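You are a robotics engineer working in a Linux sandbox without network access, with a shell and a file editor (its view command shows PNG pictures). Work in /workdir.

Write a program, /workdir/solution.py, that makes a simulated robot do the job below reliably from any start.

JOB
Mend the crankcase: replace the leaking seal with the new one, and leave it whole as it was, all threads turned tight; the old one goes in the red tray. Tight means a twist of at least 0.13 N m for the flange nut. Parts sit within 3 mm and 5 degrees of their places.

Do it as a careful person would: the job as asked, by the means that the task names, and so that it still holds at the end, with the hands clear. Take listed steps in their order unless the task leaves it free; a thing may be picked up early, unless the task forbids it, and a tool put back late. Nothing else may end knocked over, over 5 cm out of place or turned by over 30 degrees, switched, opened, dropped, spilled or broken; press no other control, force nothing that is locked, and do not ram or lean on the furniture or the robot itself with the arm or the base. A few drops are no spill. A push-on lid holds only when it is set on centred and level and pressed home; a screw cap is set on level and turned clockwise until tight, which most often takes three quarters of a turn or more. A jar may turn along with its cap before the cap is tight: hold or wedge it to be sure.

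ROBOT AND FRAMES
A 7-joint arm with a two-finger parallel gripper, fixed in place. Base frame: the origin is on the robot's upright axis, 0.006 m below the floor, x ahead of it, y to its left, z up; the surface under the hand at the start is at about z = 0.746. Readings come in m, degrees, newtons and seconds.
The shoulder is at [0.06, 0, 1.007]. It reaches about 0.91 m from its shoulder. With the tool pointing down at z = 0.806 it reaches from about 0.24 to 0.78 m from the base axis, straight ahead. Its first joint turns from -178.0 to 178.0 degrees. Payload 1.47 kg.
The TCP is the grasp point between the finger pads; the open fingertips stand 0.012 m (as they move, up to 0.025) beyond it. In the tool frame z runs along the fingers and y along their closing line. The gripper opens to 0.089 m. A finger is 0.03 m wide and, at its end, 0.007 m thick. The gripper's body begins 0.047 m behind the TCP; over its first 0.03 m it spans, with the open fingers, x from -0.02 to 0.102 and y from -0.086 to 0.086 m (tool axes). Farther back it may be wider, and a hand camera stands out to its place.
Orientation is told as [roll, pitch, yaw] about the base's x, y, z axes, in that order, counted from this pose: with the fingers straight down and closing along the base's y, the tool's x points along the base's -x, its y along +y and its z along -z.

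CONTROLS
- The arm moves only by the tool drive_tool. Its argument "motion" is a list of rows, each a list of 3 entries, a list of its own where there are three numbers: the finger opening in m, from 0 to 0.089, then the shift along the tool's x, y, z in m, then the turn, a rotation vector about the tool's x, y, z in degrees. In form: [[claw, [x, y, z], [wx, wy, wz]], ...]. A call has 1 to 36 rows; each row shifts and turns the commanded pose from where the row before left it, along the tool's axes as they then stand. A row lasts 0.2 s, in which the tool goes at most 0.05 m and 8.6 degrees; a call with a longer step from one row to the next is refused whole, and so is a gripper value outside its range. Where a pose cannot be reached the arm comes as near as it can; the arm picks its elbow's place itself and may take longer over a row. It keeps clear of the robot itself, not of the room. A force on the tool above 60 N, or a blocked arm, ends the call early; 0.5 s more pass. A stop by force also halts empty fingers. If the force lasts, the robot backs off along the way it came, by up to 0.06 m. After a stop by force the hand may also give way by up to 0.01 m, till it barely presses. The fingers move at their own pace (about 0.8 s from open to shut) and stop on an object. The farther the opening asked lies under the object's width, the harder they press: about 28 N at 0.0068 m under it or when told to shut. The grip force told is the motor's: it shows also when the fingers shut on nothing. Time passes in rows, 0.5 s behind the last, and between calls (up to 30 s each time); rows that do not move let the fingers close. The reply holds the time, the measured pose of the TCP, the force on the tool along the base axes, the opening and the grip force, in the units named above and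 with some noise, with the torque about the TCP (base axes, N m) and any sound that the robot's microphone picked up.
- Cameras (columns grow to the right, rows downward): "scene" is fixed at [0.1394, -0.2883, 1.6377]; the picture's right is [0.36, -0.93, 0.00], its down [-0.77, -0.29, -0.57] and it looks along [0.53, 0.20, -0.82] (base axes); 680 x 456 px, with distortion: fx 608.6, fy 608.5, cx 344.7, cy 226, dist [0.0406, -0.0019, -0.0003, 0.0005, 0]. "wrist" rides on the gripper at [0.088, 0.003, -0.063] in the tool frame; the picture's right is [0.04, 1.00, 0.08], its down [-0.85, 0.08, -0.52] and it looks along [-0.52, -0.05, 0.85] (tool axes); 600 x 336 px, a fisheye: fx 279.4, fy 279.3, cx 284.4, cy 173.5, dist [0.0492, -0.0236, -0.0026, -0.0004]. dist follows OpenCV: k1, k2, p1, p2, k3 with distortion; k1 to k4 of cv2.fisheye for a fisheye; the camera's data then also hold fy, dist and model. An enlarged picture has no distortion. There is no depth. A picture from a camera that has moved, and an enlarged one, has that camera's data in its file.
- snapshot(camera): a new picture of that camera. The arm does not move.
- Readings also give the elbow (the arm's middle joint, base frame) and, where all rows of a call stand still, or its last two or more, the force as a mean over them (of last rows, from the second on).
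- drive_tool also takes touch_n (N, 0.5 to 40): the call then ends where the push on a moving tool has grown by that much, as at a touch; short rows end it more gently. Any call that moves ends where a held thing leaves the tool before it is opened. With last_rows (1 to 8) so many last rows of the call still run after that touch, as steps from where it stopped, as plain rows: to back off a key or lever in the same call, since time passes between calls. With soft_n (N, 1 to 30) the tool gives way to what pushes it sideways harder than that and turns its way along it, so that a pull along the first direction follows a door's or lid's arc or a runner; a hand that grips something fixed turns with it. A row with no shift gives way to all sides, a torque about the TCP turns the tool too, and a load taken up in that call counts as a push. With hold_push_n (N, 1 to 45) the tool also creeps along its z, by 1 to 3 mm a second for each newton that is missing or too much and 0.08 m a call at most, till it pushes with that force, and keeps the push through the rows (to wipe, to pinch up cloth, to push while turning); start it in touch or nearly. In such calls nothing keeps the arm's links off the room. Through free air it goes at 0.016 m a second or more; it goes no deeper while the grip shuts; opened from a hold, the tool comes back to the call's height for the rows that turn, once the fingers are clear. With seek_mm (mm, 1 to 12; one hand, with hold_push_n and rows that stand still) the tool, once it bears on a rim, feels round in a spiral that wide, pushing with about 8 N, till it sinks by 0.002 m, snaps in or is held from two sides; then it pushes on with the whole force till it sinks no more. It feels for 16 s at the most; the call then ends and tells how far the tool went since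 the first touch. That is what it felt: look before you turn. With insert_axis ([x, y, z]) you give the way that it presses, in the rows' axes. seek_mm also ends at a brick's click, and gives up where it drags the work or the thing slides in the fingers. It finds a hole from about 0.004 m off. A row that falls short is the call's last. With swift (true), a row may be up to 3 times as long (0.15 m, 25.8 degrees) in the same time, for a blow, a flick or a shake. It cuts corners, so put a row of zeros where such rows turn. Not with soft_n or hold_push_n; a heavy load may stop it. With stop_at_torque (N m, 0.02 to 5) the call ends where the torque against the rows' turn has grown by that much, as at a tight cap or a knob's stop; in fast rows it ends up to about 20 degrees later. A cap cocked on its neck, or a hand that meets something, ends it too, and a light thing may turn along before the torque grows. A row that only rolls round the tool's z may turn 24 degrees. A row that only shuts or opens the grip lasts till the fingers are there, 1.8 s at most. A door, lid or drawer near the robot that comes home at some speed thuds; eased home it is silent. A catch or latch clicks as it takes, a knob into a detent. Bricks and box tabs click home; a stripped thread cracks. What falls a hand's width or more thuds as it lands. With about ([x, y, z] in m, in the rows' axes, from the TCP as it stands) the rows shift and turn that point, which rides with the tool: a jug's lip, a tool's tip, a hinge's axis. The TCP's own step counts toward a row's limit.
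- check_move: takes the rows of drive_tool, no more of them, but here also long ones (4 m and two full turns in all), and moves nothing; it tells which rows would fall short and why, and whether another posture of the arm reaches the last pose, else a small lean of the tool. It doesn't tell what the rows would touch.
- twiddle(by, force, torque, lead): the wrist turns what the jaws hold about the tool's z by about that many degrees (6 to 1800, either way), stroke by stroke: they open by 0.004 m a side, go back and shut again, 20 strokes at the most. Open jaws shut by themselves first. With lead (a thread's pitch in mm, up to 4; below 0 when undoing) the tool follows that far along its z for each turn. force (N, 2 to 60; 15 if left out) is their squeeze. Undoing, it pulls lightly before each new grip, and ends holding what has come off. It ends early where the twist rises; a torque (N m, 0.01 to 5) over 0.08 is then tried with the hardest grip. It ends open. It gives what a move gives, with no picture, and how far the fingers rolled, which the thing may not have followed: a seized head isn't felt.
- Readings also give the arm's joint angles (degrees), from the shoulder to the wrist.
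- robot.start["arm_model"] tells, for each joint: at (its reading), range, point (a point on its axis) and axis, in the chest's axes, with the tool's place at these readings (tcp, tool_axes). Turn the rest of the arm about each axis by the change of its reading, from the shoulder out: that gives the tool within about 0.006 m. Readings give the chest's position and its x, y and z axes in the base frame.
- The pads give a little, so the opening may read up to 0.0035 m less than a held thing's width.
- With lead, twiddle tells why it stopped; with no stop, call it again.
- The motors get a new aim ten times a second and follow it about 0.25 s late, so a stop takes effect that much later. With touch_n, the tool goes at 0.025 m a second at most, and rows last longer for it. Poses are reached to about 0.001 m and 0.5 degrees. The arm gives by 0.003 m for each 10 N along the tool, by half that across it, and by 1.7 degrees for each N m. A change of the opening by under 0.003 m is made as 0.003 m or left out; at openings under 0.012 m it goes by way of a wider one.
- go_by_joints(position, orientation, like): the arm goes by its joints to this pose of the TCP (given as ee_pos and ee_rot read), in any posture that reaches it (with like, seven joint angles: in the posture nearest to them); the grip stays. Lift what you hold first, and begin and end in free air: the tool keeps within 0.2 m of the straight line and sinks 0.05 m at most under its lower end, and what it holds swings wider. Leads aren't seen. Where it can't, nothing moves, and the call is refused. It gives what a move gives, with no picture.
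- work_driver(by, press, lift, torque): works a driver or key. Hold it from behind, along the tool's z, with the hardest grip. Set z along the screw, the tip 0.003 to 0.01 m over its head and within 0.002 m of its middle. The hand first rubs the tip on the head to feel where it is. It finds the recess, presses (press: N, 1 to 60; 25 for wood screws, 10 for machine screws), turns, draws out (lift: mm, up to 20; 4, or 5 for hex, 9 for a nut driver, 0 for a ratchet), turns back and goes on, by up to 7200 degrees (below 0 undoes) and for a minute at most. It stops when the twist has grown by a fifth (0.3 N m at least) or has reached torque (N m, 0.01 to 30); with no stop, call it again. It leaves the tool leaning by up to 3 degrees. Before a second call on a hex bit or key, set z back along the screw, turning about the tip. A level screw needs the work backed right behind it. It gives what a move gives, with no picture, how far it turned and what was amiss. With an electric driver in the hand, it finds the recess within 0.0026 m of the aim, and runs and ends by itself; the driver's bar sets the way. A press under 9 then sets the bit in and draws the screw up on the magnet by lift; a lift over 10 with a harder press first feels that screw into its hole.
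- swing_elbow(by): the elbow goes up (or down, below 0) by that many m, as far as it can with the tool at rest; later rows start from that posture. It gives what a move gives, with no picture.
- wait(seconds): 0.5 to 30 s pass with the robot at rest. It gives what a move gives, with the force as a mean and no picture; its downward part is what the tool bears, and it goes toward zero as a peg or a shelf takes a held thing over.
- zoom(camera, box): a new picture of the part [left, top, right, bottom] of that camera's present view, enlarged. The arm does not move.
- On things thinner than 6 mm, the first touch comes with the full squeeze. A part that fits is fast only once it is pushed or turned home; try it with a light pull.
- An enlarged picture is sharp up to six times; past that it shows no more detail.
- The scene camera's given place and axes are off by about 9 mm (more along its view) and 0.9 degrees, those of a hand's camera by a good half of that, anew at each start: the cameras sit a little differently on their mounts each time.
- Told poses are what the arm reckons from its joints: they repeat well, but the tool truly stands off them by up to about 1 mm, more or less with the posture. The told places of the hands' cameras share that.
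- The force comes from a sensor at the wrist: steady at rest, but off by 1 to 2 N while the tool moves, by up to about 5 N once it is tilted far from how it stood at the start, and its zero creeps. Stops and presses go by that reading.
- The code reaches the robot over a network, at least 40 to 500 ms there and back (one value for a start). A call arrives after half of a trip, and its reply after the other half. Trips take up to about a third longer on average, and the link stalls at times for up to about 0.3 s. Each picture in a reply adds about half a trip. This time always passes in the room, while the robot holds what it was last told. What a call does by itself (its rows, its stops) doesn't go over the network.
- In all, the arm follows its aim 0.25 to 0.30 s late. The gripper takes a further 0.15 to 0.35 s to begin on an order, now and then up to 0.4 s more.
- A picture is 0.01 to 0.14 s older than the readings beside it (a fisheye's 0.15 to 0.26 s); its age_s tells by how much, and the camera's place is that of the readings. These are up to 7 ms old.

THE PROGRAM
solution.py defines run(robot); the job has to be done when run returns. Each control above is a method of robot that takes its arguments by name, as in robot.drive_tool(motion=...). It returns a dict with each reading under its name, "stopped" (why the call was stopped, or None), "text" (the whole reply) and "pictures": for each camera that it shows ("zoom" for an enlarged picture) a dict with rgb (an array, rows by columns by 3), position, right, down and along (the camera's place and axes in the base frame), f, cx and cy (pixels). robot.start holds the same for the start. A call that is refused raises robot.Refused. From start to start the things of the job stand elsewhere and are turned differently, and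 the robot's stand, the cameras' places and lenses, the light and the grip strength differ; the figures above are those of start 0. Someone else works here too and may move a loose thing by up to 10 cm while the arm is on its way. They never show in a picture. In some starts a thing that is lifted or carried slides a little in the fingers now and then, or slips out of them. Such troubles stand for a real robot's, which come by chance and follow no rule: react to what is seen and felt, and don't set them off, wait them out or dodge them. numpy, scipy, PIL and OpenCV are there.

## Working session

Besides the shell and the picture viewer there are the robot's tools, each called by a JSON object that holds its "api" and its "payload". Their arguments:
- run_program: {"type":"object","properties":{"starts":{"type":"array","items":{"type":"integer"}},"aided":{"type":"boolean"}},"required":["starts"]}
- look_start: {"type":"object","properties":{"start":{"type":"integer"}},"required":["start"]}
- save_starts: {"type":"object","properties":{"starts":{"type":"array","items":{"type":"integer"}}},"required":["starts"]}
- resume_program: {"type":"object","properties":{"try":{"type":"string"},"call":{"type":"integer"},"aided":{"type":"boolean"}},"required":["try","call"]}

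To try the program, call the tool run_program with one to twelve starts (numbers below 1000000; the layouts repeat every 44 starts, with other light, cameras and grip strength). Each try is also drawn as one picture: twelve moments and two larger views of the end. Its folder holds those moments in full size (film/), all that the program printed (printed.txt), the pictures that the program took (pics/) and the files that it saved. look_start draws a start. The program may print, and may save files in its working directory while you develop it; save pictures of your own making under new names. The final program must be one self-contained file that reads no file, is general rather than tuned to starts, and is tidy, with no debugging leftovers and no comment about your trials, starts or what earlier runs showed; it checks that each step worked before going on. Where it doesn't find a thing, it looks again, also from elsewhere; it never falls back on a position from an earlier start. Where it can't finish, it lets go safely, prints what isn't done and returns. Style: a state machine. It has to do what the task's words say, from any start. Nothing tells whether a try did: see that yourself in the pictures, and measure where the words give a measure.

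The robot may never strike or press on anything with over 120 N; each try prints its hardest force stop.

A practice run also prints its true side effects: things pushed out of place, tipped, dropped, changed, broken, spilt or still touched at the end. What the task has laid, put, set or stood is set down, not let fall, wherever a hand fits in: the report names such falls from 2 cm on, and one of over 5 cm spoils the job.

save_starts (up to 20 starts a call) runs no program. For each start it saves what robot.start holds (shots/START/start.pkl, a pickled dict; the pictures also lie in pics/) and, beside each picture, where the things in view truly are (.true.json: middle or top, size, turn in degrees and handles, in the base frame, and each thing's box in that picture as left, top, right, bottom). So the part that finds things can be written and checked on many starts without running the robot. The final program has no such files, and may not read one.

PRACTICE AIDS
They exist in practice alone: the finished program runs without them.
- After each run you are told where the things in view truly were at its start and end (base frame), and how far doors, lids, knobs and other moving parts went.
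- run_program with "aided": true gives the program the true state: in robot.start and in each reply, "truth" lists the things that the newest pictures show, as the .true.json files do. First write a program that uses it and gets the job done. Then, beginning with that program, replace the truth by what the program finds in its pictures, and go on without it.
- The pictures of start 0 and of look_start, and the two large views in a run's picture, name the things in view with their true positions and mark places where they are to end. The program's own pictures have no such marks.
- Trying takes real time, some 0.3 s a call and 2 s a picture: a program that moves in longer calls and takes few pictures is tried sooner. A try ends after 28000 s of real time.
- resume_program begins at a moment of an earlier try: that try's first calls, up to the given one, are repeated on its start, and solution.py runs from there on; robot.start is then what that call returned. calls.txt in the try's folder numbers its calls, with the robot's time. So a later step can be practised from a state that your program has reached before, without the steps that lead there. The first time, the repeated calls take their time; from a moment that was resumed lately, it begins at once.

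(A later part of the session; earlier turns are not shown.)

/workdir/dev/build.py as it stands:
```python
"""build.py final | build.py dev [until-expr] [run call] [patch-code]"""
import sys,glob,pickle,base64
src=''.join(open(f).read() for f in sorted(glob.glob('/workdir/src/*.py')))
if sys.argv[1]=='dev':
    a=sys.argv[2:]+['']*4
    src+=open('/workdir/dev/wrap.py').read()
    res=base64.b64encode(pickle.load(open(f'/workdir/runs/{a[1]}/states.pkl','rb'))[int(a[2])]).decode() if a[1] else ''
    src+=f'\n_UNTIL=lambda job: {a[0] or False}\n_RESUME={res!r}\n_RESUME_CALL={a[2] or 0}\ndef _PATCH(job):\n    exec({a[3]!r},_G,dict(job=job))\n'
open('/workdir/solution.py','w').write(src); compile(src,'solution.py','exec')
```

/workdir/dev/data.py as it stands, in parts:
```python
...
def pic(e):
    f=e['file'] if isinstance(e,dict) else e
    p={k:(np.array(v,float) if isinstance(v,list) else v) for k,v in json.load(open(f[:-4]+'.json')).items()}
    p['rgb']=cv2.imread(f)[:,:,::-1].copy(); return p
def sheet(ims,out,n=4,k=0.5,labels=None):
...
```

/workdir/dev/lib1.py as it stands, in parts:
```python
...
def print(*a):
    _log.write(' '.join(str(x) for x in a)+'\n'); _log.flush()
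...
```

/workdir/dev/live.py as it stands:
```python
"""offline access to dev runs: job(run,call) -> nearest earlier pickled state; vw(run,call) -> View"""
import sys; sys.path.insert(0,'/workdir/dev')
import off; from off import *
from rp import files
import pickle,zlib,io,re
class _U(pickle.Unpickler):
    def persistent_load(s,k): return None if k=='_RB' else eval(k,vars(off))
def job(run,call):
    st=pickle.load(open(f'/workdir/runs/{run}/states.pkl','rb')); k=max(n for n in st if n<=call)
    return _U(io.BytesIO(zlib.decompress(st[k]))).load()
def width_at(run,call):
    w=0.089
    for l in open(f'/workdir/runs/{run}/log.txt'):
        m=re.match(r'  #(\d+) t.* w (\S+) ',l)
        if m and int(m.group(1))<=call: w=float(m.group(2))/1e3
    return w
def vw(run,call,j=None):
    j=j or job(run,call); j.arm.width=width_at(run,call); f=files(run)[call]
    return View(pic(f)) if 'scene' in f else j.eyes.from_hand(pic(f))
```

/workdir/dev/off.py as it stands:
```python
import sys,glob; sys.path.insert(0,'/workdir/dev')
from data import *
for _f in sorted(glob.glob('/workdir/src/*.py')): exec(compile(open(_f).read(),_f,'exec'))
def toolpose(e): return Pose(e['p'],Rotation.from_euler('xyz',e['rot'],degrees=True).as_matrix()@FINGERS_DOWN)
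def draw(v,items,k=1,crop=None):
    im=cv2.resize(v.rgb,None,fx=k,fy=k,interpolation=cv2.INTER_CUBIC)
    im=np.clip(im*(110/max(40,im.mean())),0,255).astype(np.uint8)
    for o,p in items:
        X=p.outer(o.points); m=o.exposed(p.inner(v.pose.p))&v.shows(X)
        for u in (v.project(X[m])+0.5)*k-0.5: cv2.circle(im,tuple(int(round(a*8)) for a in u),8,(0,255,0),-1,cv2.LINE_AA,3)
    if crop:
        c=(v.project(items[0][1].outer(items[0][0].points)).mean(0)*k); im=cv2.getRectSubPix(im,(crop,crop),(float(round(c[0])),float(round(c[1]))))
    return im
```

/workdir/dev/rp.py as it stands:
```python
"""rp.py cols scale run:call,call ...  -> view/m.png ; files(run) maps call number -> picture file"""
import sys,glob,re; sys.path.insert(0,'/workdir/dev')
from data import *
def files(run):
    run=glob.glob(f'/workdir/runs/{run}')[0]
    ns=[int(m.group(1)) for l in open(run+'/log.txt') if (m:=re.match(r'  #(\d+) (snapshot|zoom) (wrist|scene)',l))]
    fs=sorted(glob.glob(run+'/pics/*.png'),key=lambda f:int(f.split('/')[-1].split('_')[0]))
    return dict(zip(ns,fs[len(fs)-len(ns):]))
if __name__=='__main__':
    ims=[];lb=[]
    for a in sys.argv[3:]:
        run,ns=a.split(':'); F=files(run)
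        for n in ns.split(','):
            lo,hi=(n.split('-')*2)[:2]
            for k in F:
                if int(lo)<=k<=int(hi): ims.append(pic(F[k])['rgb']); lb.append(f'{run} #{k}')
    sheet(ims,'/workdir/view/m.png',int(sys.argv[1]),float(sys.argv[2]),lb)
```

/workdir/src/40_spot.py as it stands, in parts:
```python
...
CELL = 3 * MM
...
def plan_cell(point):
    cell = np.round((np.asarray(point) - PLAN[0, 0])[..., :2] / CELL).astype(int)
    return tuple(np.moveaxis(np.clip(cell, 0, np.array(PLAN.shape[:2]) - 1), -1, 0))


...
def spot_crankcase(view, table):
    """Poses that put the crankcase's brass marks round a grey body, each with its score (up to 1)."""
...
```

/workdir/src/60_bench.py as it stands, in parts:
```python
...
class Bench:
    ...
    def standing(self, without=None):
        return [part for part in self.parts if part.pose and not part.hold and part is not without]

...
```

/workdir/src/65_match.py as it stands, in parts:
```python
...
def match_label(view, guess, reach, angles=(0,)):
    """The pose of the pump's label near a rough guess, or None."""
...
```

```bash
cd /workdir; cat > dev/lg.sh <<'EOF'
#!/bin/bash
# lg.sh run [from-call] [to-call] : compact log
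awk -v a=${2:-0} -v b=${3:-99999} '/^  #/{n=substr($1,2)+0} n>=a&&n<=b' /workdir/runs/$1/log.txt | grep -v 'zoom wrist' | sed -E 's/stopped in row/row/; s/: the (force on the tool changed|torque)[^H]*//; s/ j \[[^]]*\]//; s/drive //; s/, /,/g; s/ real [0-9]+//; s/ \([0-9.]+s\)//; s/ +$//; s/  +/ /g' | cut -c1-190
EOF
chmod +x dev/lg.sh; dev/lg.sh 021_start1 0 400 | grep -E "touch|stop_|held|SCREW|TROUBLE|T 0.[01][0-9]|match nut" | head -90
```

```text
 #253 t817 29 {'touch': 20} [564.8,-179.7,844.8] [-0.1,0.2,168.9] F [-0.5,0.6,2.1] T -0.01 w 26.5 0.1 STOP row 23
 #254 t819 11 {'touch': 32} [564.6,-179.7,844.8] [-0.1,0.1,168.9] F [-2.1,1.3,4.7] T -0.02 w 26.5 0.1 STOP row 7
 #255 t821 11 {'touch': 40} [565.4,-180.1,844.9] [-0.1,0.1,168.8] F [-0.2,0.6,3.6] T -0.02 w 26.5 1.3 STOP row 8
 #262 t834 8 {'touch': 7} [555.4,207.8,763.6] [0.0,-0.1,-164.8] F [0.3,0.4,0.8] T 0.0 w 69.1 0.1
 held splash shield score [0.72] d ([-0.0,0.01,0.18],[-0.2,-0.0,-0.0]) [566.0,-180.0,869.4] true [566.0,-180.0] foot 0.871 tilt 0 yaw -116.0
 #269 t852 31 {'touch': 6} [565.4,-179.9,829.4] [-0.1,-0.2,169.0] F [0.1,0.5,1.4] T 0.0 w 52.0 16.9 STOP row 31
 #277 t866 7 {'touch': 7} [346.0,-565.9,839.4] [0.1,-0.1,89.4] F [0.4,0.5,0.8] T 0.0 w 87.7 0.0
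 #278 t868 1 [346.1,-565.8,840.2] [0.0,0.0,89.5] F [0.8,0.4,0.6] T 0.11 w 62.5 27.7
 held pump score [0.84] d ([0.18,-0.03,0.13],[-0.2,0.3,-0.0]) [562.7,-179.6,870.7] true [585.0,-183.0] foot 0.871 tilt 0 yaw -100.0
 #284 t884 30 {'touch': 11} [552.8,-178.2,912.1] [0.0,0.2,79.0] F [0.5,0.2,-4.0] T -0.02 w 61.9 28.1 STOP row 30
 #292 t897 7 {'touch': 7} [379.5,-361.2,759.8] [-0.2,0.1,135.1] F [0.6,0.2,1.0] T 0.0 w 30.4 0.0
 held spacer score [0.65] d ([-0.06,-0.05,-0.22],[0.0,2.9,0.0]) [507.6,-246.7,837.1] true [508.0,-246.0] foot 0.838 tilt 0 yaw -175.0
 #299 t910 11 {'touch': 6} [508.8,-246.4,841.6] [0.2,0.2,49.0] F [0.3,0.1,1.2] T 0.0 w 18.4 22.2 STOP row 11
 #304 t923 36 [616.8,150.0,868.3] [0.2,0.0,-164.9] F [0.5,0.3,1.1] T 0.01 w 30.8 0.2
 #308 t928 7 {'touch': 7} [617.0,150.1,759.9] [0.1,0.0,-164.9] F [0.4,0.1,0.7] T 0.0 w 30.8 0.1
 held spacer score [0.59] d ([-0.07,-0.05,-0.17],[-0.1,3.2,-0.0]) [537.0,-98.0,836.3] true [537.0,-98.0] foot 0.837 tilt 0 yaw -12.0
 #314 t939 3 [537.1,-98.4,862.5] [0.3,0.0,-71.1] F [0.1,0.4,0.6] T 0.01 w 18.7 21.9
 #315 t942 11 {'touch': 6} [537.5,-98.8,842.1] [0.3,0.0,-70.6] F [-0.1,0.3,1.1] T 0.01 w 18.7 22.1 STOP row 11
 #316 t943 1 [537.5,-98.8,842.1] [0.3,0.0,-70.6] F [0.1,0.3,0.9] T 0.01 w 30.8 0.0
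 #320 t954 36 [486.7,-389.9,906.3] [-0.1,0.0,134.9] F [0.2,0.2,0.5] T 0.01 w 30.8 0.0
 #324 t960 7 {'touch': 7} [486.6,-389.7,759.5] [-0.1,-0.1,134.9] F [0.1,0.0,0.7] T 0.0 w 30.8 0.2
 held spacer score [0.68] d ([0.02,-0.04,-0.05],[-0.2,-1.1,-0.0]) [650.0,-196.6,836.6] true [650.0,-197.0] foot 0.837 tilt 0 yaw -71.0
 #331 t972 11 {'touch': 6} [650.8,-197.0,841.2] [-0.2,0.2,169.2] F [0.1,0.3,1.0] T 0.01 w 18.7 21.5 STOP row 11
 #336 t982 23 [440.8,-343.8,794.2] [0.1,0.2,149.6] F [0.1,0.1,0.6] T 0.01 w 22.0 0.0
 match nut score [0.94] guess [440.8,-343.9,733.8] -> ([440.7,-344.2,733.8],-90.4,0) true [441.0,-344.0] foot 0.735 tilt 0 yaw 180.0
 #339 t986 7 {'touch': 7} [440.9,-344.1,760.6] [0.1,0.2,149.6] F [0.2,0.0,0.8] T 0.0 w 22.0 0.1
 match nut score [0.84] guess [440.7,-344.2,733.8] -> ([440.5,-343.9,733.8],-35.0,0) true [441.0,-344.0] foot 0.735 tilt 0 yaw 180.0
 held nut score [0.93] d ([0.0,0.02,-0.12],[0.7,-0.3,-3.1]) [508.8,-245.9,836.5] true [509.0,-246.0] foot 0.837 tilt 0 yaw 114.0
 #346 t997 5 {'touch': 3.5} [508.6,-246.2,857.3] [0.1,-0.2,83.6] F [-0.2,0.2,1.2] T 0.0 w 12.4 22.2 STOP row 5
 #347 t998 3 [508.2,-246.0,857.1] [0.2,-0.1,23.8] F [-1.8,2.1,1.3] T 0.02 w 12.4 22.0
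 match nut score [0.92] guess [508.4,-246.0,830.3] -> ([508.1,-245.7,830.3],-153.0,0) true [509.0,-246.0] foot 0.831 tilt 0 yaw 54.0
STATE SCREW nut FIT call 351 t 1001.9
 #353 t1005 4 {'touch': 7} [508.2,-245.7,857.8] [0.1,-0.1,26.9] F [-0.2,0.1,0.9] T 0.0 w 21.6 0.0
 #355 t1008 2 {'stop_': 0.06} [508.2,-245.7,857.5] [0.1,-0.1,19.0] F [0.4,0.2,0.6] T 0.0 w 12.4 23.5
 #363 t1098 1 [508.0,-245.9,852.9] [0.0,0.1,18.9] F [-0.3,0.1,0.5] T 0.01 w 21.6 0.0
 #364 t1099 3 [508.0,-245.9,852.8] [0.0,0.1,18.9] F [-0.2,0.1,0.5] T 0.01 w 21.6 0.0
 #367 t1105 12 {'stop_': 0.06} [508.4,-245.9,851.9] [0.0,0.2,18.9] F [0.0,0.2,0.4] T -0.01 w 12.4 22.9
 #372 t1114 12 {'stop_': 0.06} [508.6,-245.9,851.9] [0.2,-0.1,19.0] F [0.1,0.1,0.5] T 0.0 w 12.4 22.9
 #374 t1116 3 [508.5,-245.9,851.9] [0.2,-0.1,19.0] F [-0.2,0.0,0.3] T 0.01 w 21.6 0.0
 #375 t1117 3 [508.5,-245.8,852.3] [0.1,-0.1,79.1] F [-0.5,0.1,0.4] T 0.01 w 21.6 0.1
 #376 t1118 1 [508.6,-246.0,852.0] [0.1,-0.1,79.1] F [0.7,-0.1,0.6] T 0.02 w 12.4 23.5
 #377 t1122 12 {'stop_': 0.06} [508.4,-245.9,851.7] [0.1,0.0,18.9] F [-0.2,0.3,0.4] T 0.01 w 12.4 23.4
 #381 t1127 1 [508.5,-246.0,852.0] [0.0,0.0,79.1] F [0.6,-0.1,0.6] T 0.01 w 12.4 23.0
 #382 t1128 12 {'stop_': 0.06} [508.5,-246.0,852.0] [0.0,0.0,70.3] F [-0.3,0.3,0.5] T -0.06 w 12.4 23.5 STOP row 3
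 #383 t1129 1 [508.5,-246.0,851.9] [0.0,0.0,67.6] F [-0.3,0.2,0.5] T 0.11 w 12.4 23.1
 #384 t1130 1 [508.5,-246.0,851.9] [0.0,0.0,64.4] F [-0.3,0.2,0.4] T 0.17 w 12.4 22.9
 #385 t1131 1 [508.5,-246.0,851.9] [0.0,0.0,61.8] F [0.0,-0.5,0.5] T 0.17 w 12.4 23.2
 #389 t1136 6 [508.6,-245.9,869.6] [0.1,0.0,49.0] F [-0.4,0.1,0.4] T 0.01 w 21.6 0.1
 match nut score [0.9] guess [508.4,-246.0,823.5] -> ([508.3,-245.8,823.5],-123.4,0) true [509.0,-246.0] foot 0.824 tilt 0 yaw 31.0
 match nut score [0.94] guess [394.1,-30.5,733.8] -> ([394.2,-30.5,733.8],117.8,0) true [395.0,-30.0] foot 0.735 tilt 0 yaw 148.0
 #393 t1146 3 [394.1,-29.8,793.8] [0.0,0.0,178.0] F [-0.3,0.0,0.5] T 0.01 w 21.6 0.2
 #394 t1148 7 {'touch': 7} [394.0,-30.3,761.5] [0.0,-0.1,178.0] F [-0.1,0.0,0.6] T 0.01 w 21.6 0.1
 #395 t1149 1 [394.0,-30.2,761.5] [0.0,-0.1,178.0] F [-0.3,0.1,0.8] T 0.01 w 12.4 22.4
 match nut score [0.87] guess [394.2,-30.5,733.8] -> ([394.0,-30.3,733.8],0.5,0) true [395.0,-30.0] foot 0.735 tilt 0 yaw 148.0
 #399 t1160 1 [536.7,-98.8,864.9] [-0.2,0.0,-43.7] F [-0.2,0.0,0.6] T 0.01 w 12.4 22.9
 held nut score [0.9] d ([-0.0,-0.08,-0.16],[-0.2,0.1,1.0]) [536.7,-98.5,837.4] true [537.0,-98.0] foot 0.838 tilt 0 yaw -74.0
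```

```bash
cd /workdir && ls runs/002_start1/pics runs/005_start10/pics runs/006_start0/pics | grep -E "png|:" | tr '\n' ' '; ls view pics | head -40 | tr '\n' ' '
```

```text
runs/002_start1/pics: 000_scene.png 000_wrist.png runs/005_start10/pics: 000_scene.png 000_wrist.png 001_zoom.png 002_zoom.png 003_zoom.png 004_zoom.png 005_zoom.png 006_zoom.png runs/006_start0/pics: 000_scene.png 000_wrist.png 004_wrist.png 011_wrist.png 012_zoom.png 013_zoom.png 014_zoom.png 015_zoom.png 016_scene.png pics:  view: m.png scene0.png scene1.png scene2.png scene3.png 
```

```bash
cd /workdir && dev/lg.sh 021_start1 400 | grep -E -A5 "stop_.*STOP|TROUBLE"; dev/lg.sh 021_start1 400 | grep -E "touch': 3"; python3 - <<'EOF'
import sys; sys.path.insert(0,'dev')
from data import *
fs=sorted(glob.glob('runs/005_start10/pics/*zoom.png'))+sorted(glob.glob('runs/006_start0/pics/*zoom.png'))
sheet([pic(f)['rgb'] for f in fs],'view/m.png',4,0.6)
EOF
```

```text
 #433 t1290 12 {'stop_': 0.06} [536.9,-98.3,851.9] [0.1,0.0,-58.2] F [-0.6,0.6,0.9] T -0.07 w 12.4 23.0 STOP row 5
 #434 t1291 1 [536.9,-98.3,851.9] [0.1,0.0,-60.6] F [-1.5,0.3,1.3] T 0.1 w 12.4 22.4
 #435 t1292 1 [537.0,-98.3,851.9] [0.1,0.0,-63.5] F [-1.0,0.2,0.8] T 0.17 w 12.4 22.5
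 #436 t1293 1 [537.0,-98.2,851.9] [0.0,0.0,-66.7] F [-0.4,0.0,0.9] T 0.18 w 12.4 23.4
 #437 t1294 1 [537.0,-98.2,851.9] [0.0,0.0,-69.6] F [-1.3,0.2,1.4] T 0.21 w 12.4 23.3
 #438 t1295 1 [537.0,-98.2,851.9] [0.0,0.0,-69.8] F [-0.7,0.2,1.0] T 0.01 w 21.6 0.1
--
 #485 t1456 12 {'stop_': 0.06} [651.6,-196.7,852.1] [-0.1,0.0,-179.9] F [-0.3,0.2,0.8] T 0.03 w 12.4 22.1 STOP row 5
 #486 t1457 1 [651.6,-196.7,852.1] [-0.1,0.0,177.1] F [-0.5,0.1,0.7] T 0.07 w 12.4 22.2
 #487 t1457 1 [651.6,-196.8,852.1] [-0.1,0.0,174.1] F [-1.1,-0.1,0.7] T 0.13 w 12.4 22.6
 #488 t1458 1 [651.6,-196.8,852.1] [-0.1,0.0,171.5] F [-1.2,-0.1,1.0] T 0.19 w 12.4 22.7
 #489 t1459 1 [651.6,-196.9,852.1] [-0.1,0.0,168.4] F [-1.3,0.2,0.8] T 0.21 w 12.4 22.3
 #490 t1460 1 [651.6,-197.0,852.1] [-0.1,0.0,167.8] F [-0.7,0.3,0.6] T 0.01 w 21.6 0.1
 #402 t1163 5 {'touch': 3.5} [537.0,-98.6,857.6] [-0.1,0.0,-43.2] F [-0.2,-0.1,1.0] T 0.01 w 12.4 23.2 STOP row 5
 #454 t1325 5 {'touch': 3.5} [651.2,-196.2,858.1] [0.1,0.0,-166.7] F [-0.8,0.3,1.0] T 0.03 w 12.4 23.0 STOP row 5
```

View /workdir/view/m.png

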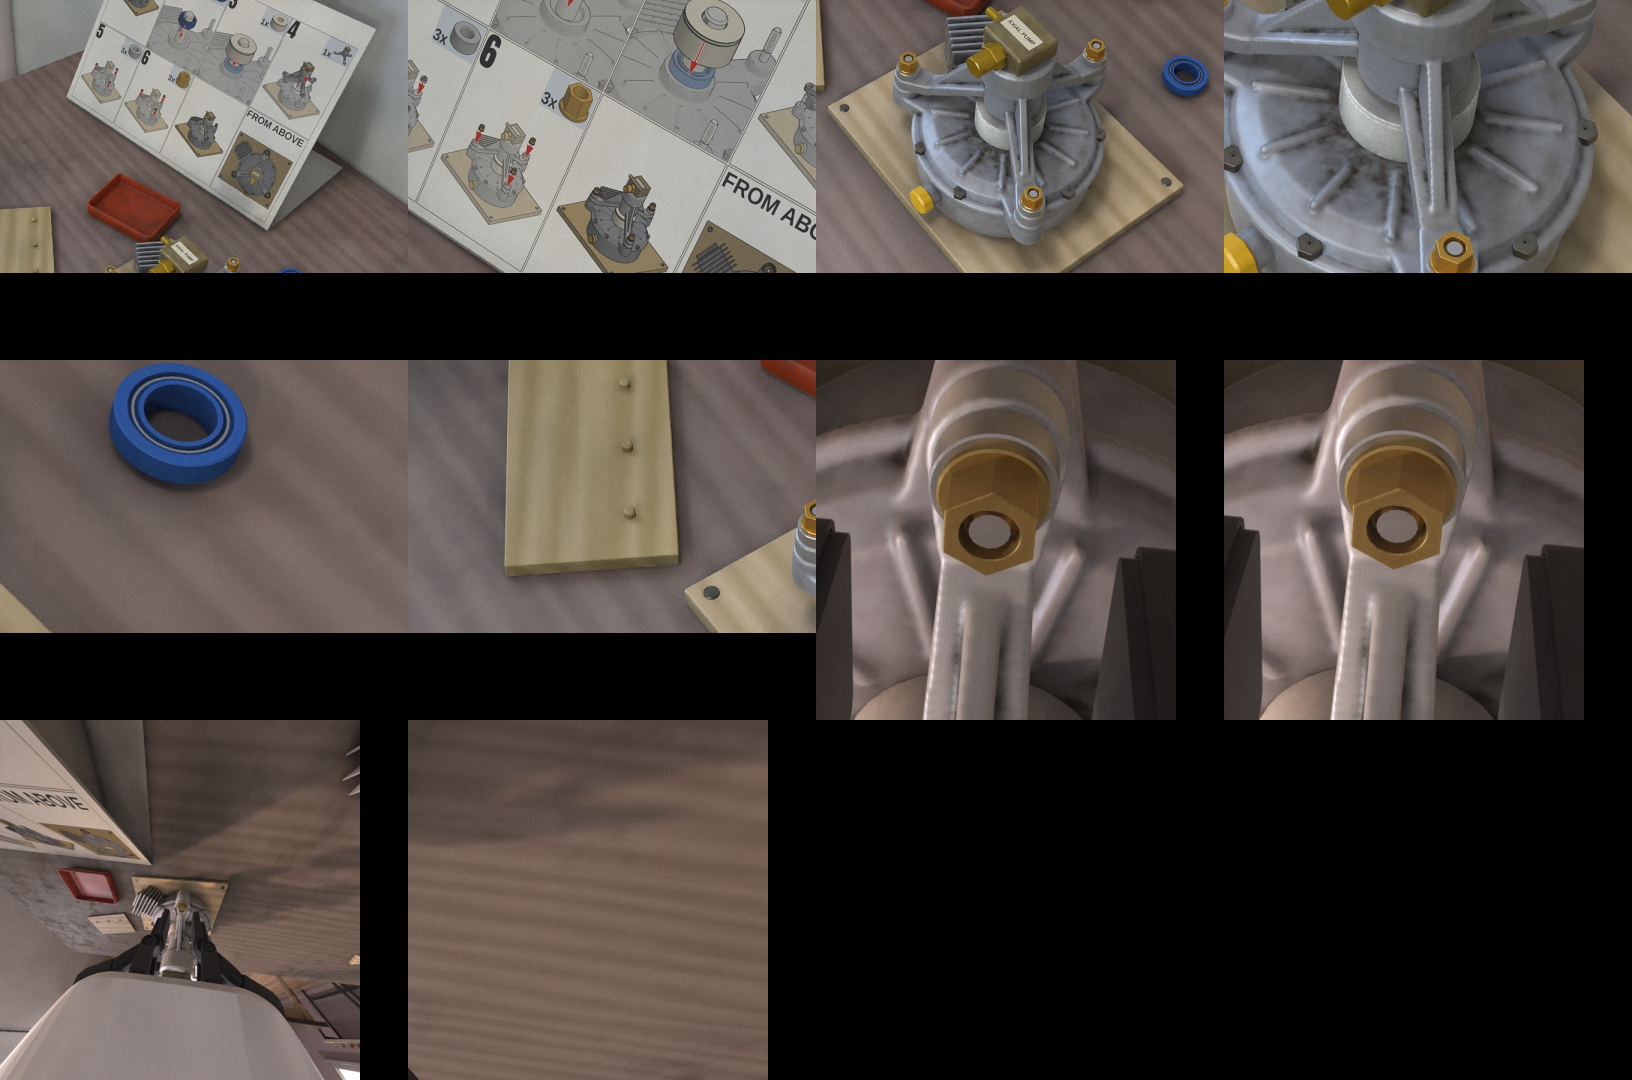

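```bash
cd /workdir
python3 dev/build.py dev "len(job.troubles)>3"
```

```text
(no output)
```

{"api": "run_program", "payload": {"starts": [44,46,47,48,49,50,51,52,53,54,55,20], "aided": true}}

```text
start 44: the program did not end by itself; ended at 84 s after 32 calls; force stops 0; side effects: none; picture: runs/022_start44/film.png
truly, at the start (base frame, m): splash shield middle [0.62, -0.192, 0.824], turned -102.0 degrees; three-legged pump middle [0.641, -0.196, 0.87], turned -102.0 degrees; steel spacer middle [0.706, -0.21, 0.833], turned -102.0 degrees; steel spacer middle [0.593, -0.108, 0.833], turned -102.0 degrees; steel spacer middle [0.561, -0.257, 0.833], turned -102.0 degrees; new seal middle [0.4, -0.059, 0.752], turned 88.0 degrees; flange nut middle [0.706, -0.21, 0.842], turned -102.0 degrees; flange nut middle [0.592, -0.108, 0.842], turned -102.0 degrees; flange nut middle [0.561, -0.257, 0.842], turned -102.0 degrees; red tray top [0.74, 0.039, 0.75], turned -105.0 degrees
truly, at the end (base frame, m): splash shield middle [0.62, -0.192, 0.824], turned -102.0 degrees; three-legged pump middle [0.641, -0.196, 0.87], turned -102.0 degrees; steel spacer middle [0.706, -0.21, 0.833], turned -102.0 degrees; steel spacer middle [0.593, -0.108, 0.833], turned -102.0 degrees; steel spacer middle [0.561, -0.257, 0.833], turned -102.0 degrees; new seal middle [0.4, -0.059, 0.752], turned 88.0 degrees; flange nut middle [0.706, -0.21, 0.842], turned -102.0 degrees; flange nut middle [0.592, -0.108, 0.842], turned -102.0 degrees; flange nut middle [0.561, -0.257, 0.842], turned -102.0 degrees; red tray top [0.74, 0.039, 0.75], turned -105.0 degrees; peg board middle [0.592, 0.075, 0.753], turned -89.0 degrees; red tray middle [0.74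, 0.039, 0.757], turned -105.0 degrees; leaflet middle [0.91, 0.03, 0.874], turned -105.0 degrees

start 46: the program ran to its end; ended at 787 s after 211 calls; force stops 0; side effects: sc pump is still touched; picture: runs/022_start46/film.png
truly, at the start (base frame, m): splash shield middle [0.218, -0.579, 0.822], turned -143.0 degrees; three-legged pump middle [0.231, -0.596, 0.867], turned -143.0 degrees; steel spacer middle [0.271, -0.649, 0.83], turned -143.0 degrees; steel spacer middle [0.252, -0.498, 0.83], turned -143.0 degrees; steel spacer middle [0.131, -0.59, 0.83], turned -143.0 degrees; new seal middle [0.155, -0.714, 0.749], turned -106.0 degrees; flange nut middle [0.271, -0.649, 0.839], turned -143.0 degrees; flange nut middle [0.252, -0.498, 0.839], turned -143.0 degrees; flange nut middle [0.131, -0.59, 0.839], turned -143.0 degrees; red tray top [0.444, -0.485, 0.747], turned -141.0 degrees; peg board middle [0.35, -0.35, 0.75], turned -102.0 degrees
truly, at the end (base frame, m): splash shield middle [0.218, -0.579, 0.822], turned -143.0 degrees; three-legged pump middle [0.23, -0.595, 0.934], turned -143.0 degrees; steel spacer middle [0.237, -0.314, 0.747], turned -150.0 degrees; steel spacer middle [0.013, -0.539, 0.747], turned -150.0 degrees; steel spacer middle [-0.039, -0.501, 0.747], turned -135.0 degrees; new seal middle [0.155, -0.714, 0.749], turned -106.0 degrees; flange nut middle [0.09, -0.417, 0.748], turned -51.0 degrees; flange nut middle [0.209, -0.371, 0.748], turned -61.0 degrees; flange nut middle [0.038, -0.48, 0.748], turned -54.0 degrees; red tray top [0.444, -0.485, 0.747], turned -141.0 degrees; red tray middle [0.444, -0.485, 0.754], turned -141.0 degrees; peg board middle [0.35, -0.35, 0.75], turned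 -102.0 degrees; leaflet middle [0.573, -0.666, 0.873], turned -152.0 degrees
trouble 211 PARK there is no room on the bench for the pump
trouble 211 PARK there is no room on the bench for the pump
trouble 211 PARK there is no room on the bench for the pump

start 47: the program did not end by itself; ended at 56 s after 21 calls; force stops 0; side effects: none; picture: runs/022_start47/film.png
truly, at the start (base frame, m): splash shield middle [0.588, -0.08, 0.817], turned -86.0 degrees; three-legged pump middle [0.61, -0.078, 0.863], turned -86.0 degrees; steel spacer middle [0.676, -0.073, 0.825], turned -86.0 degrees; steel spacer middle [0.539, -0.007, 0.825], turned -86.0 degrees; steel spacer middle [0.55, -0.159, 0.825], turned -86.0 degrees; new seal middle [0.48, -0.171, 0.745], turned -72.0 degrees; flange nut middle [0.676, -0.073, 0.834], turned -86.0 degrees; flange nut middle [0.539, -0.007, 0.834], turned -86.0 degrees; flange nut middle [0.55, -0.159, 0.834], turned -86.0 degrees; red tray top [0.648, 0.13, 0.742], turned -92.0 degrees; peg board middle [0.475, 0.211, 0.745], turned -26.0 degrees
truly, at the end (base frame, m): splash shield middle [0.588, -0.08, 0.817], turned -86.0 degrees; three-legged pump middle [0.61, -0.078, 0.863], turned -86.0 degrees; steel spacer middle [0.676, -0.073, 0.825], turned -86.0 degrees; steel spacer middle [0.539, -0.007, 0.825], turned -86.0 degrees; steel spacer middle [0.55, -0.159, 0.825], turned -86.0 degrees; new seal middle [0.48, -0.171, 0.745], turned -72.0 degrees; flange nut middle [0.676, -0.073, 0.834], turned -86.0 degrees; flange nut middle [0.539, -0.007, 0.834], turned -86.0 degrees; flange nut middle [0.55, -0.159, 0.834], turned -86.0 degrees; red tray top [0.648, 0.13, 0.742], turned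 -92.0 degrees; red tray middle [0.648, 0.13, 0.749], turned -92.0 degrees; peg board middle [0.475, 0.211, 0.745], turned -26.0 degrees; engine flywheel middle [0.938, -0.32, 0.76], turned -95.0 degrees

start 48: the program did not end by itself; ended at 64 s after 26 calls; force stops 0; side effects: none; picture: runs/022_start48/film.png
truly, at the start (base frame, m): splash shield middle [0.56, -0.141, 0.816], turned -97.0 degrees; three-legged pump middle [0.582, -0.144, 0.862], turned -97.0 degrees; steel spacer middle [0.649, -0.152, 0.824], turned -97.0 degrees; steel spacer middle [0.524, -0.058, 0.824], turned -97.0 degrees; steel spacer middle [0.505, -0.213, 0.824], turned -97.0 degrees; new seal middle [0.671, -0.281, 0.742], turned 103.0 degrees; flange nut middle [0.649, -0.152, 0.833], turned -97.0 degrees; flange nut middle [0.524, -0.058, 0.833], turned -97.0 degrees; flange nut middle [0.505, -0.213, 0.833], turned -97.0 degrees; red tray top [0.67, 0.107, 0.739], turned -97.0 degrees
truly, at the end (base frame, m): splash shield middle [0.56, -0.141, 0.816], turned -97.0 degrees; three-legged pump middle [0.582, -0.144, 0.862], turned -97.0 degrees; steel spacer middle [0.649, -0.152, 0.824], turned -97.0 degrees; steel spacer middle [0.524, -0.058, 0.824], turned -97.0 degrees; steel spacer middle [0.505, -0.213, 0.824], turned -97.0 degrees; new seal middle [0.671, -0.281, 0.742], turned 103.0 degrees; flange nut middle [0.649, -0.152, 0.833], turned -97.0 degrees; flange nut middle [0.524, -0.058, 0.833], turned -97.0 degrees; flange nut middle [0.505, -0.213, 0.833], turned -97.0 degrees; red tray top [0.67, 0.107, 0.739], turned -97.0 degrees; red tray middle [0.67, 0.107, 0.747], turned -97.0 degrees; peg board middle [0.507, 0.144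, 0.742], turned -92.0 degrees; engine flywheel middle [0.835, -0.438, 0.758], turned -122.0 degrees; leaflet middle [0.9, 0.112, 0.871], turned -94.0 degrees

start 49: the program ran to its end; ended at 1755 s after 568 calls; force stops 0; side effects: none; picture: runs/022_start49/film.png
truly, at the start (base frame, m): splash shield middle [0.649, -0.03, 0.817], turned -87.0 degrees; three-legged pump middle [0.671, -0.029, 0.862], turned -87.0 degrees; steel spacer middle [0.736, -0.025, 0.825], turned -87.0 degrees; steel spacer middle [0.601, 0.043, 0.825], turned -87.0 degrees; steel spacer middle [0.61, -0.108, 0.825], turned -87.0 degrees; new seal middle [0.509, 0.104, 0.745], turned -59.0 degrees; flange nut middle [0.736, -0.025, 0.834], turned -87.0 degrees; flange nut middle [0.601, 0.043, 0.834], turned -87.0 degrees; flange nut middle [0.61, -0.108, 0.834], turned -87.0 degrees; red tray top [0.705, 0.269, 0.742], turned -62.0 degrees
truly, at the end (base frame, m): splash shield middle [0.649, -0.03, 0.817], turned -72.0 degrees; three-legged pump middle [0.671, -0.029, 0.862], turned -87.0 degrees; steel spacer middle [0.737, -0.025, 0.825], turned -71.0 degrees; steel spacer middle [0.602, 0.043, 0.825], turned 48.0 degrees; steel spacer middle [0.609, -0.108, 0.825], turned -161.0 degrees; flange nut middle [0.736, -0.025, 0.834], turned 86.0 degrees; flange nut middle [0.601, 0.043, 0.834], turned -153.0 degrees; flange nut middle [0.61, -0.108, 0.834], turned -99.0 degrees; leaking seal middle [0.707, 0.27, 0.749], turned -86.0 degrees; red tray top [0.705, 0.269, 0.742], turned -62.0 degrees; peg board middle [0.594, 0.179, 0.746], turned -84.0 degrees
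Done: the new seal is in, the crankcase is whole and tight, the old seal is in the tray.

start 50: the program did not end by itself; ended at 55 s after 22 calls; force stops 0; side effects: none; picture: runs/022_start50/film.png
truly, at the start (base frame, m): splash shield middle [0.621, -0.136, 0.807], turned -85.0 degrees; three-legged pump middle [0.642, -0.134, 0.851], turned -85.0 degrees; steel spacer middle [0.706, -0.128, 0.815], turned -85.0 degrees; steel spacer middle [0.572, -0.066, 0.815], turned -85.0 degrees; steel spacer middle [0.585, -0.213, 0.815], turned -85.0 degrees; new seal middle [0.513, -0.273, 0.737], turned 126.0 degrees; flange nut middle [0.706, -0.128, 0.823], turned -85.0 degrees; flange nut middle [0.572, -0.066, 0.823], turned -85.0 degrees; flange nut middle [0.585, -0.213, 0.823], turned -85.0 degrees; red tray top [0.671, 0.065, 0.734], turned -87.0 degrees; peg board middle [0.509, 0.09, 0.737], turned -61.0 degrees
truly, at the end (base frame, m): splash shield middle [0.621, -0.136, 0.807], turned -85.0 degrees; three-legged pump middle [0.642, -0.134, 0.851], turned -85.0 degrees; steel spacer middle [0.706, -0.128, 0.815], turned -85.0 degrees; steel spacer middle [0.572, -0.066, 0.815], turned -85.0 degrees; steel spacer middle [0.585, -0.213, 0.815], turned -85.0 degrees; new seal middle [0.513, -0.273, 0.737], turned 126.0 degrees; flange nut middle [0.706, -0.128, 0.823], turned -85.0 degrees; flange nut middle [0.572, -0.066, 0.823], turned -85.0 degrees; flange nut middle [0.585, -0.213, 0.823], turned -85.0 degrees; red tray top [0.671, 0.065, 0.734], turned -87.0 degrees; red tray middle [0.671, 0.065, 0.741], turned -87.0 degrees; peg board middle [0.509, 0.09, 0.737], turned -61.0 degrees; leaflet middle [0.862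, 0.129, 0.86], turned -81.0 degrees; engine flywheel middle [0.962, -0.412, 0.752], turned -89.0 degrees

start 51: the program did not end by itself; ended at 72 s after 25 calls; force stops 0; side effects: none; picture: runs/022_start51/film.png
truly, at the start (base frame, m): splash shield middle [0.458, -0.435, 0.823], turned -125.0 degrees; three-legged pump middle [0.477, -0.448, 0.869], turned -125.0 degrees; steel spacer middle [0.531, -0.486, 0.831], turned -125.0 degrees; steel spacer middle [0.466, -0.346, 0.831], turned -125.0 degrees; steel spacer middle [0.377, -0.472, 0.831], turned -125.0 degrees; new seal middle [0.291, -0.581, 0.75], turned 91.0 degrees; flange nut middle [0.531, -0.486, 0.84], turned -125.0 degrees; flange nut middle [0.466, -0.346, 0.84], turned -125.0 degrees; flange nut middle [0.377, -0.472, 0.84], turned -125.0 degrees; red tray top [0.678, -0.26, 0.747], turned -127.0 degrees
truly, at the end (base frame, m): splash shield middle [0.458, -0.435, 0.823], turned -125.0 degrees; three-legged pump middle [0.477, -0.448, 0.869], turned -125.0 degrees; steel spacer middle [0.531, -0.486, 0.831], turned -125.0 degrees; steel spacer middle [0.466, -0.346, 0.831], turned -125.0 degrees; steel spacer middle [0.377, -0.472, 0.831], turned -125.0 degrees; new seal middle [0.291, -0.581, 0.75], turned 91.0 degrees; flange nut middle [0.531, -0.486, 0.84], turned -125.0 degrees; flange nut middle [0.466, -0.346, 0.84], turned -125.0 degrees; flange nut middle [0.377, -0.472, 0.84], turned -125.0 degrees; red tray top [0.678, -0.26, 0.747], turned -127.0 degrees; red tray middle [0.678, -0.26, 0.755], turned -127.0 degrees; peg board middle [0.531, -0.184, 0.75], turned -144.0 degrees; leaflet middle [0.838, -0.325, 0.872], turned -121.0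 degrees; engine flywheel middle [0.516, -0.896, 0.765], turned -148.0 degrees

start 52: the program did not end by itself; ended at 88 s after 30 calls; force stops 0; side effects: none; picture: runs/022_start52/film.png
truly, at the start (base frame, m): splash shield middle [0.576, 0.07, 0.83], turned -79.0 degrees; three-legged pump middle [0.598, 0.074, 0.877], turned -79.0 degrees; steel spacer middle [0.666, 0.088, 0.838], turned -79.0 degrees; steel spacer middle [0.515, 0.139, 0.838], turned -79.0 degrees; steel spacer middle [0.546, -0.017, 0.838], turned -79.0 degrees; new seal middle [0.744, 0.136, 0.754], turned -92.0 degrees; flange nut middle [0.666, 0.088, 0.848], turned -79.0 degrees; flange nut middle [0.515, 0.139, 0.848], turned -79.0 degrees; flange nut middle [0.546, -0.017, 0.848], turned -79.0 degrees; red tray top [0.604, 0.303, 0.752], turned -78.0 degrees
truly, at the end (base frame, m): splash shield middle [0.576, 0.07, 0.83], turned -79.0 degrees; three-legged pump middle [0.598, 0.074, 0.877], turned -79.0 degrees; steel spacer middle [0.666, 0.088, 0.838], turned -79.0 degrees; steel spacer middle [0.515, 0.139, 0.838], turned -79.0 degrees; steel spacer middle [0.546, -0.017, 0.838], turned -79.0 degrees; new seal middle [0.744, 0.136, 0.754], turned -92.0 degrees; flange nut middle [0.666, 0.088, 0.848], turned -79.0 degrees; flange nut middle [0.515, 0.139, 0.848], turned -79.0 degrees; flange nut middle [0.546, -0.017, 0.848], turned -79.0 degrees; red tray top [0.604, 0.303, 0.752], turned -78.0 degrees; red tray middle [0.604, 0.303, 0.759], turned -78.0 degrees; peg board middle [0.424, 0.307, 0.755], turned -50.0 degrees; leaflet middle [0.771, 0.46, 0.874], turned -87.0 degrees

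start 53: the program ran to its end; ended at 277 s after 136 calls; force stops 0; side effects: none; picture: runs/022_start53/film.png
truly, at the start (base frame, m): splash shield middle [0.579, -0.063, 0.813], turned -88.0 degrees; three-legged pump middle [0.601, -0.063, 0.858], turned -88.0 degrees; steel spacer middle [0.666, -0.061, 0.821], turned -88.0 degrees; steel spacer middle [0.533, 0.011, 0.821], turned -88.0 degrees; steel spacer middle [0.538, -0.14, 0.821], turned -88.0 degrees; new seal middle [0.708, -0.193, 0.741], turned 139.0 degrees; flange nut middle [0.666, -0.061, 0.83], turned -88.0 degrees; flange nut middle [0.533, 0.011, 0.83], turned -88.0 degrees; flange nut middle [0.538, -0.14, 0.83], turned -88.0 degrees; red tray top [0.636, 0.219, 0.739], turned -90.0 degrees; peg board middle [0.492, 0.161, 0.742], turned -78.0 degrees
truly, at the end (base frame, m): splash shield middle [0.579, -0.063, 0.813], turned -88.0 degrees; three-legged pump middle [0.601, -0.063, 0.858], turned -88.0 degrees; steel spacer middle [0.666, -0.061, 0.821], turned -88.0 degrees; steel spacer middle [0.533, 0.011, 0.821], turned -88.0 degrees; steel spacer middle [0.538, -0.14, 0.821], turned -88.0 degrees; new seal middle [0.708, -0.193, 0.741], turned 139.0 degrees; flange nut middle [0.666, -0.061, 0.83], turned -88.0 degrees; flange nut middle [0.533, 0.011, 0.83], turned -88.0 degrees; flange nut middle [0.538, -0.14, 0.83], turned -88.0 degrees; red tray top [0.636, 0.219, 0.739], turned -90.0 degrees; peg board middle [0.492, 0.161, 0.742], turned -78.0 degrees
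trouble 34 FIND_CRANKCASE the crankcase was not found
trouble 68 FIND_CRANKCASE the crankcase was not found
trouble 102 FIND_CRANKCASE the crankcase was not found

start 54: the program ran to its end; ended at 1493 s after 493 calls; force stops 0; side effects: none; picture: runs/022_start54/film.png
truly, at the start (base frame, m): splash shield middle [0.571, -0.106, 0.817], turned -92.0 degrees; three-legged pump middle [0.593, -0.107, 0.861], turned -92.0 degrees; steel spacer middle [0.657, -0.109, 0.824], turned -92.0 degrees; steel spacer middle [0.53, -0.029, 0.824], turned -92.0 degrees; steel spacer middle [0.525, -0.179, 0.824], turned -92.0 degrees; new seal middle [0.759, -0.134, 0.746], turned -139.0 degrees; flange nut middle [0.657, -0.109, 0.833], turned -92.0 degrees; flange nut middle [0.53, -0.029, 0.833], turned -92.0 degrees; flange nut middle [0.525, -0.179, 0.833], turned -92.0 degrees; red tray top [0.674, 0.096, 0.743], turned -74.0 degrees
truly, at the end (base frame, m): splash shield middle [0.571, -0.105, 0.817], turned -59.0 degrees; three-legged pump middle [0.593, -0.107, 0.861], turned -92.0 degrees; steel spacer middle [0.657, -0.109, 0.824], turned -77.0 degrees; steel spacer middle [0.531, -0.029, 0.824], turned 43.0 degrees; steel spacer middle [0.526, -0.179, 0.824], turned -166.0 degrees; flange nut middle [0.657, -0.109, 0.833], turned -159.0 degrees; flange nut middle [0.53, -0.029, 0.833], turned -98.0 degrees; flange nut middle [0.525, -0.179, 0.833], turned 83.0 degrees; leaking seal middle [0.673, 0.097, 0.749], turned -60.0 degrees; red tray top [0.674, 0.096, 0.743], turned -74.0 degrees; peg board middle [0.503, 0.136, 0.746], turned -122.0 degrees; red tray middle [0.674, 0.096, 0.75], turned -74.0 degrees
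Done: the new seal is in, the crankcase is whole and tight, the old seal is in the tray.

start 55: the program did not end by itself; ended at 63 s after 23 calls; force stops 0; side effects: none; picture: runs/022_start55/film.png
truly, at the start (base frame, m): splash shield middle [0.587, 0.102, 0.826], turned -76.0 degrees; three-legged pump middle [0.608, 0.108, 0.871], turned -76.0 degrees; steel spacer middle [0.671, 0.124, 0.834], turned -76.0 degrees; steel spacer middle [0.526, 0.165, 0.834], turned -76.0 degrees; steel spacer middle [0.563, 0.019, 0.834], turned -76.0 degrees; new seal middle [0.68, -0.041, 0.755], turned -173.0 degrees; flange nut middle [0.671, 0.124, 0.843], turned -76.0 degrees; flange nut middle [0.526, 0.165, 0.843], turned -76.0 degrees; flange nut middle [0.563, 0.019, 0.843], turned -76.0 degrees; red tray top [0.803, 0.137, 0.752], turned -5.0 degrees; peg board middle [0.445, 0.294, 0.755], turned -69.0 degrees
truly, at the end (base frame, m): splash shield middle [0.587, 0.102, 0.826], turned -76.0 degrees; three-legged pump middle [0.608, 0.108, 0.871], turned -76.0 degrees; steel spacer middle [0.671, 0.124, 0.834], turned -76.0 degrees; steel spacer middle [0.526, 0.165, 0.834], turned -76.0 degrees; steel spacer middle [0.563, 0.019, 0.834], turned -76.0 degrees; new seal middle [0.68, -0.041, 0.755], turned -173.0 degrees; flange nut middle [0.671, 0.124, 0.843], turned -76.0 degrees; flange nut middle [0.526, 0.165, 0.843], turned -76.0 degrees; flange nut middle [0.563, 0.019, 0.843], turned -76.0 degrees; red tray top [0.803, 0.137, 0.752], turned -5.0 degrees; red tray middle [0.803, 0.137, 0.759], turned -5.0 degrees; peg board middle [0.445, 0.294, 0.755], turned -69.0 degrees; engine flywheel middle [0.896, -0.102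, 0.77], turned -57.0 degrees

start 20: the program did not end by itself; ended at 53 s after 22 calls; force stops 0; side effects: none; picture: runs/022_start20/film.png
truly, at the start (base frame, m): splash shield middle [0.612, -0.21, 0.82], turned -97.0 degrees; three-legged pump middle [0.634, -0.213, 0.868], turned -97.0 degrees; steel spacer middle [0.703, -0.222, 0.829], turned -97.0 degrees; steel spacer middle [0.576, -0.126, 0.829], turned -97.0 degrees; steel spacer middle [0.556, -0.284, 0.829], turned -97.0 degrees; new seal middle [0.646, -0.444, 0.745], turned 124.0 degrees; flange nut middle [0.703, -0.222, 0.838], turned -97.0 degrees; flange nut middle [0.576, -0.126, 0.838], turned -97.0 degrees; flange nut middle [0.556, -0.284, 0.838], turned -97.0 degrees; red tray top [0.721, 0.022, 0.742], turned -103.0 degrees; peg board middle [0.566, 0.023, 0.745], turned -105.0 degrees
truly, at the end (base frame, m): splash shield middle [0.612, -0.21, 0.82], turned -97.0 degrees; three-legged pump middle [0.634, -0.213, 0.868], turned -97.0 degrees; steel spacer middle [0.703, -0.222, 0.829], turned -97.0 degrees; steel spacer middle [0.576, -0.126, 0.829], turned -97.0 degrees; steel spacer middle [0.556, -0.284, 0.829], turned -97.0 degrees; new seal middle [0.646, -0.444, 0.745], turned 124.0 degrees; flange nut middle [0.703, -0.222, 0.838], turned -97.0 degrees; flange nut middle [0.576, -0.126, 0.838], turned -97.0 degrees; flange nut middle [0.556, -0.284, 0.838], turned -97.0 degrees; red tray top [0.721, 0.022, 0.742], turned -103.0 degrees; peg board middle [0.566, 0.023, 0.745], turned -105.0 degrees; red tray middle [0.721, 0.022, 0.749], turned -103.0 degrees; engine flywheel middle [0.868, -0.508, 0.758], turned -135.0 degrees
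```

```bash
cd /workdir; free -m; cat /sys/fs/cgroup/memory.max /sys/fs/cgroup/memory.events 2>/dev/null; for s in 44 47 48 20; do echo == $s; cat runs/022_start$s/printed.txt | tail -3; tail -2 runs/022_start$s/log.txt | cut -c1-150; tail -1 runs/022_start$s/calls.txt | cut -c1-150; done; dmesg 2>/dev/null | tail -5; grep STATE runs/022_start54/log.txt | head -5;  grep STATE runs/022_start54/log.txt | tail -1
```

```text
               total        used        free      shared  buff/cache   available
Mem:            3983         289        3763          13         108        3693
Swap:              0           0           0
== 44
  #31 t84 drive 18  [590.1, -108.8, 893.2] [0.0, 0.1, -41.3] F [0.0, 0.4, 0.1] T 0.0 w 22.0 0.1 j [47.0, -21.0, -136.0]  
  #32 zoom wrist
32 84.3 s zoom
== 47
  #20 t48 drive 3  [588.1, -78.2, 958.5] [-0.2, -0.1, -175.6] F [0.0, 0.1, -0.3] T 0.0 w 0.0 22.6 j [19.0, -5.0, -10.0]  
    BA [5.84, 6.65, 0.1, -0.1, 0.14, -0.11, 5.88, -6.92, 0.0, 0.0] res [0.15, 0.14, 0.03, 0.03, 0.18] sd [1.15, 0.94, 0.53, 0.29, 0.38, 0.2, 0.13, 0.1
21 56.2 s drive_tool
== 48
    match nut score [0.94] guess [506.7, -211.7, 830.0] -> ([505.2, -214.9, 830.0], -126.6, 0) true [505.0, -213.0] foot 0.828 tilt 0 yaw -97.0 (0.5s)
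  #25 t64 drive 22  [647.3, -151.5, 886.4] [0.0, 0.0, 143.2] F [0.2, 0.0, 0.1] T 0.01 w 22.0 0.1 j [7.0, -4.0, 25.0]  
26 63.8 s zoom
== 20
    BA [1.17, 4.81, -0.82, -0.11, 0.1, 0.15, 0.55, -4.63, 0.0, 0.0] res [0.25, 0.3, 0.19, 0.21, 0.19] sd [1.11, 0.91, 0.53, 0.28, 0.39, 0.2, 0.12, 0.1
  #21 t53 drive 35  [557.9, -281.4, 894.1] [0.0, -0.1, 23.3] F [0.0, 0.4, 0.0] T 0.0 w 22.1 0.0 j [-5.0, 2.0, 126.0]  
22 52.6 s zoom
STATE FIND_CRANKCASE None None call 1 t 0 real 0
STATE MEASURE None None call 6 t 6.6 real 16
STATE SURVEY None None call 32 t 84.5 real 99
STATE NEXT_STEP None None call 39 t 108.5 real 131
STATE LOCATE nut PARK call 39 t 108.5 real 131
STATE WITHDRAW nut FIT call 492 t 1488.6 real 1278
```

```bash
cd /workdir && cat > /tmp/t.py <<'EOF'
import sys,time,resource; sys.path.insert(0,'/workdir/dev')
from live import *
mem=lambda: resource.getrusage(0).ru_maxrss//1024
print('base',mem()); keep=[]
run='022_start54'
for c in [k for k in files(run) if 6<k<18]:
    j=job(run,c); v=vw(run,c,j); match_label(v,j.label,0.028); keep.append(v); print(c,mem())
run='022_start53'; F=files(run); ims=[]
for c in [k for k in F if 1<k<34]:
    v=vw(run,c)
    if 'zoom' not in F[c]:
        s,p=max(spot_crankcase(v,0.746),key=lambda r:r[0]); print(c,F[c][-9:],round(s,2),p.p.round(3),round(p.yaw))
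    if c<13: ims.append(v.rgb)
j=job('022_start46',211); B=j.bench
im=np.stack([B.clutter*255]*3,-1).astype(np.uint8)
for P in B.standing(): cv2.circle(im,tuple(int(a) for a in plan_cell(P.pose.p)[::-1]),4,(255,0,0),-1)
for r in (0.3,0.39,0.67): cv2.circle(im,tuple(int(a) for a in plan_cell(np.zeros(3))[::-1]),int(r/CELL),(0,255,0),1)
ims.append(im[::-1,::-1].copy())
sheet(ims,'/workdir/view/m.png',3,0.8)
EOF
python3 /tmp/t.py
```

```text
base 102
8 242
10 362
12 484
15 603
17 726
2 wrist.png 0.86 [ 0.566 -0.056  0.746] 3
3 scene.png 0.96 [ 0.527 -0.11   0.746] 3
9 wrist.png 0.94 [ 0.563 -0.053  0.746] 3
10 scene.png 0.96 [ 0.527 -0.11   0.746] 3
16 wrist.png 0.57 [ 0.527 -0.74   0.746] 135
17 scene.png 0.96 [ 0.527 -0.11   0.746] 3
23 wrist.png 0.45 [ 0.101 -0.881  0.746] -159
24 scene.png 0.96 [ 0.527 -0.11   0.746] 3
30 wrist.png 0.94 [ 0.557 -0.044  0.746] 3
31 scene.png 0.96 [ 0.527 -0.11   0.746] 3
```

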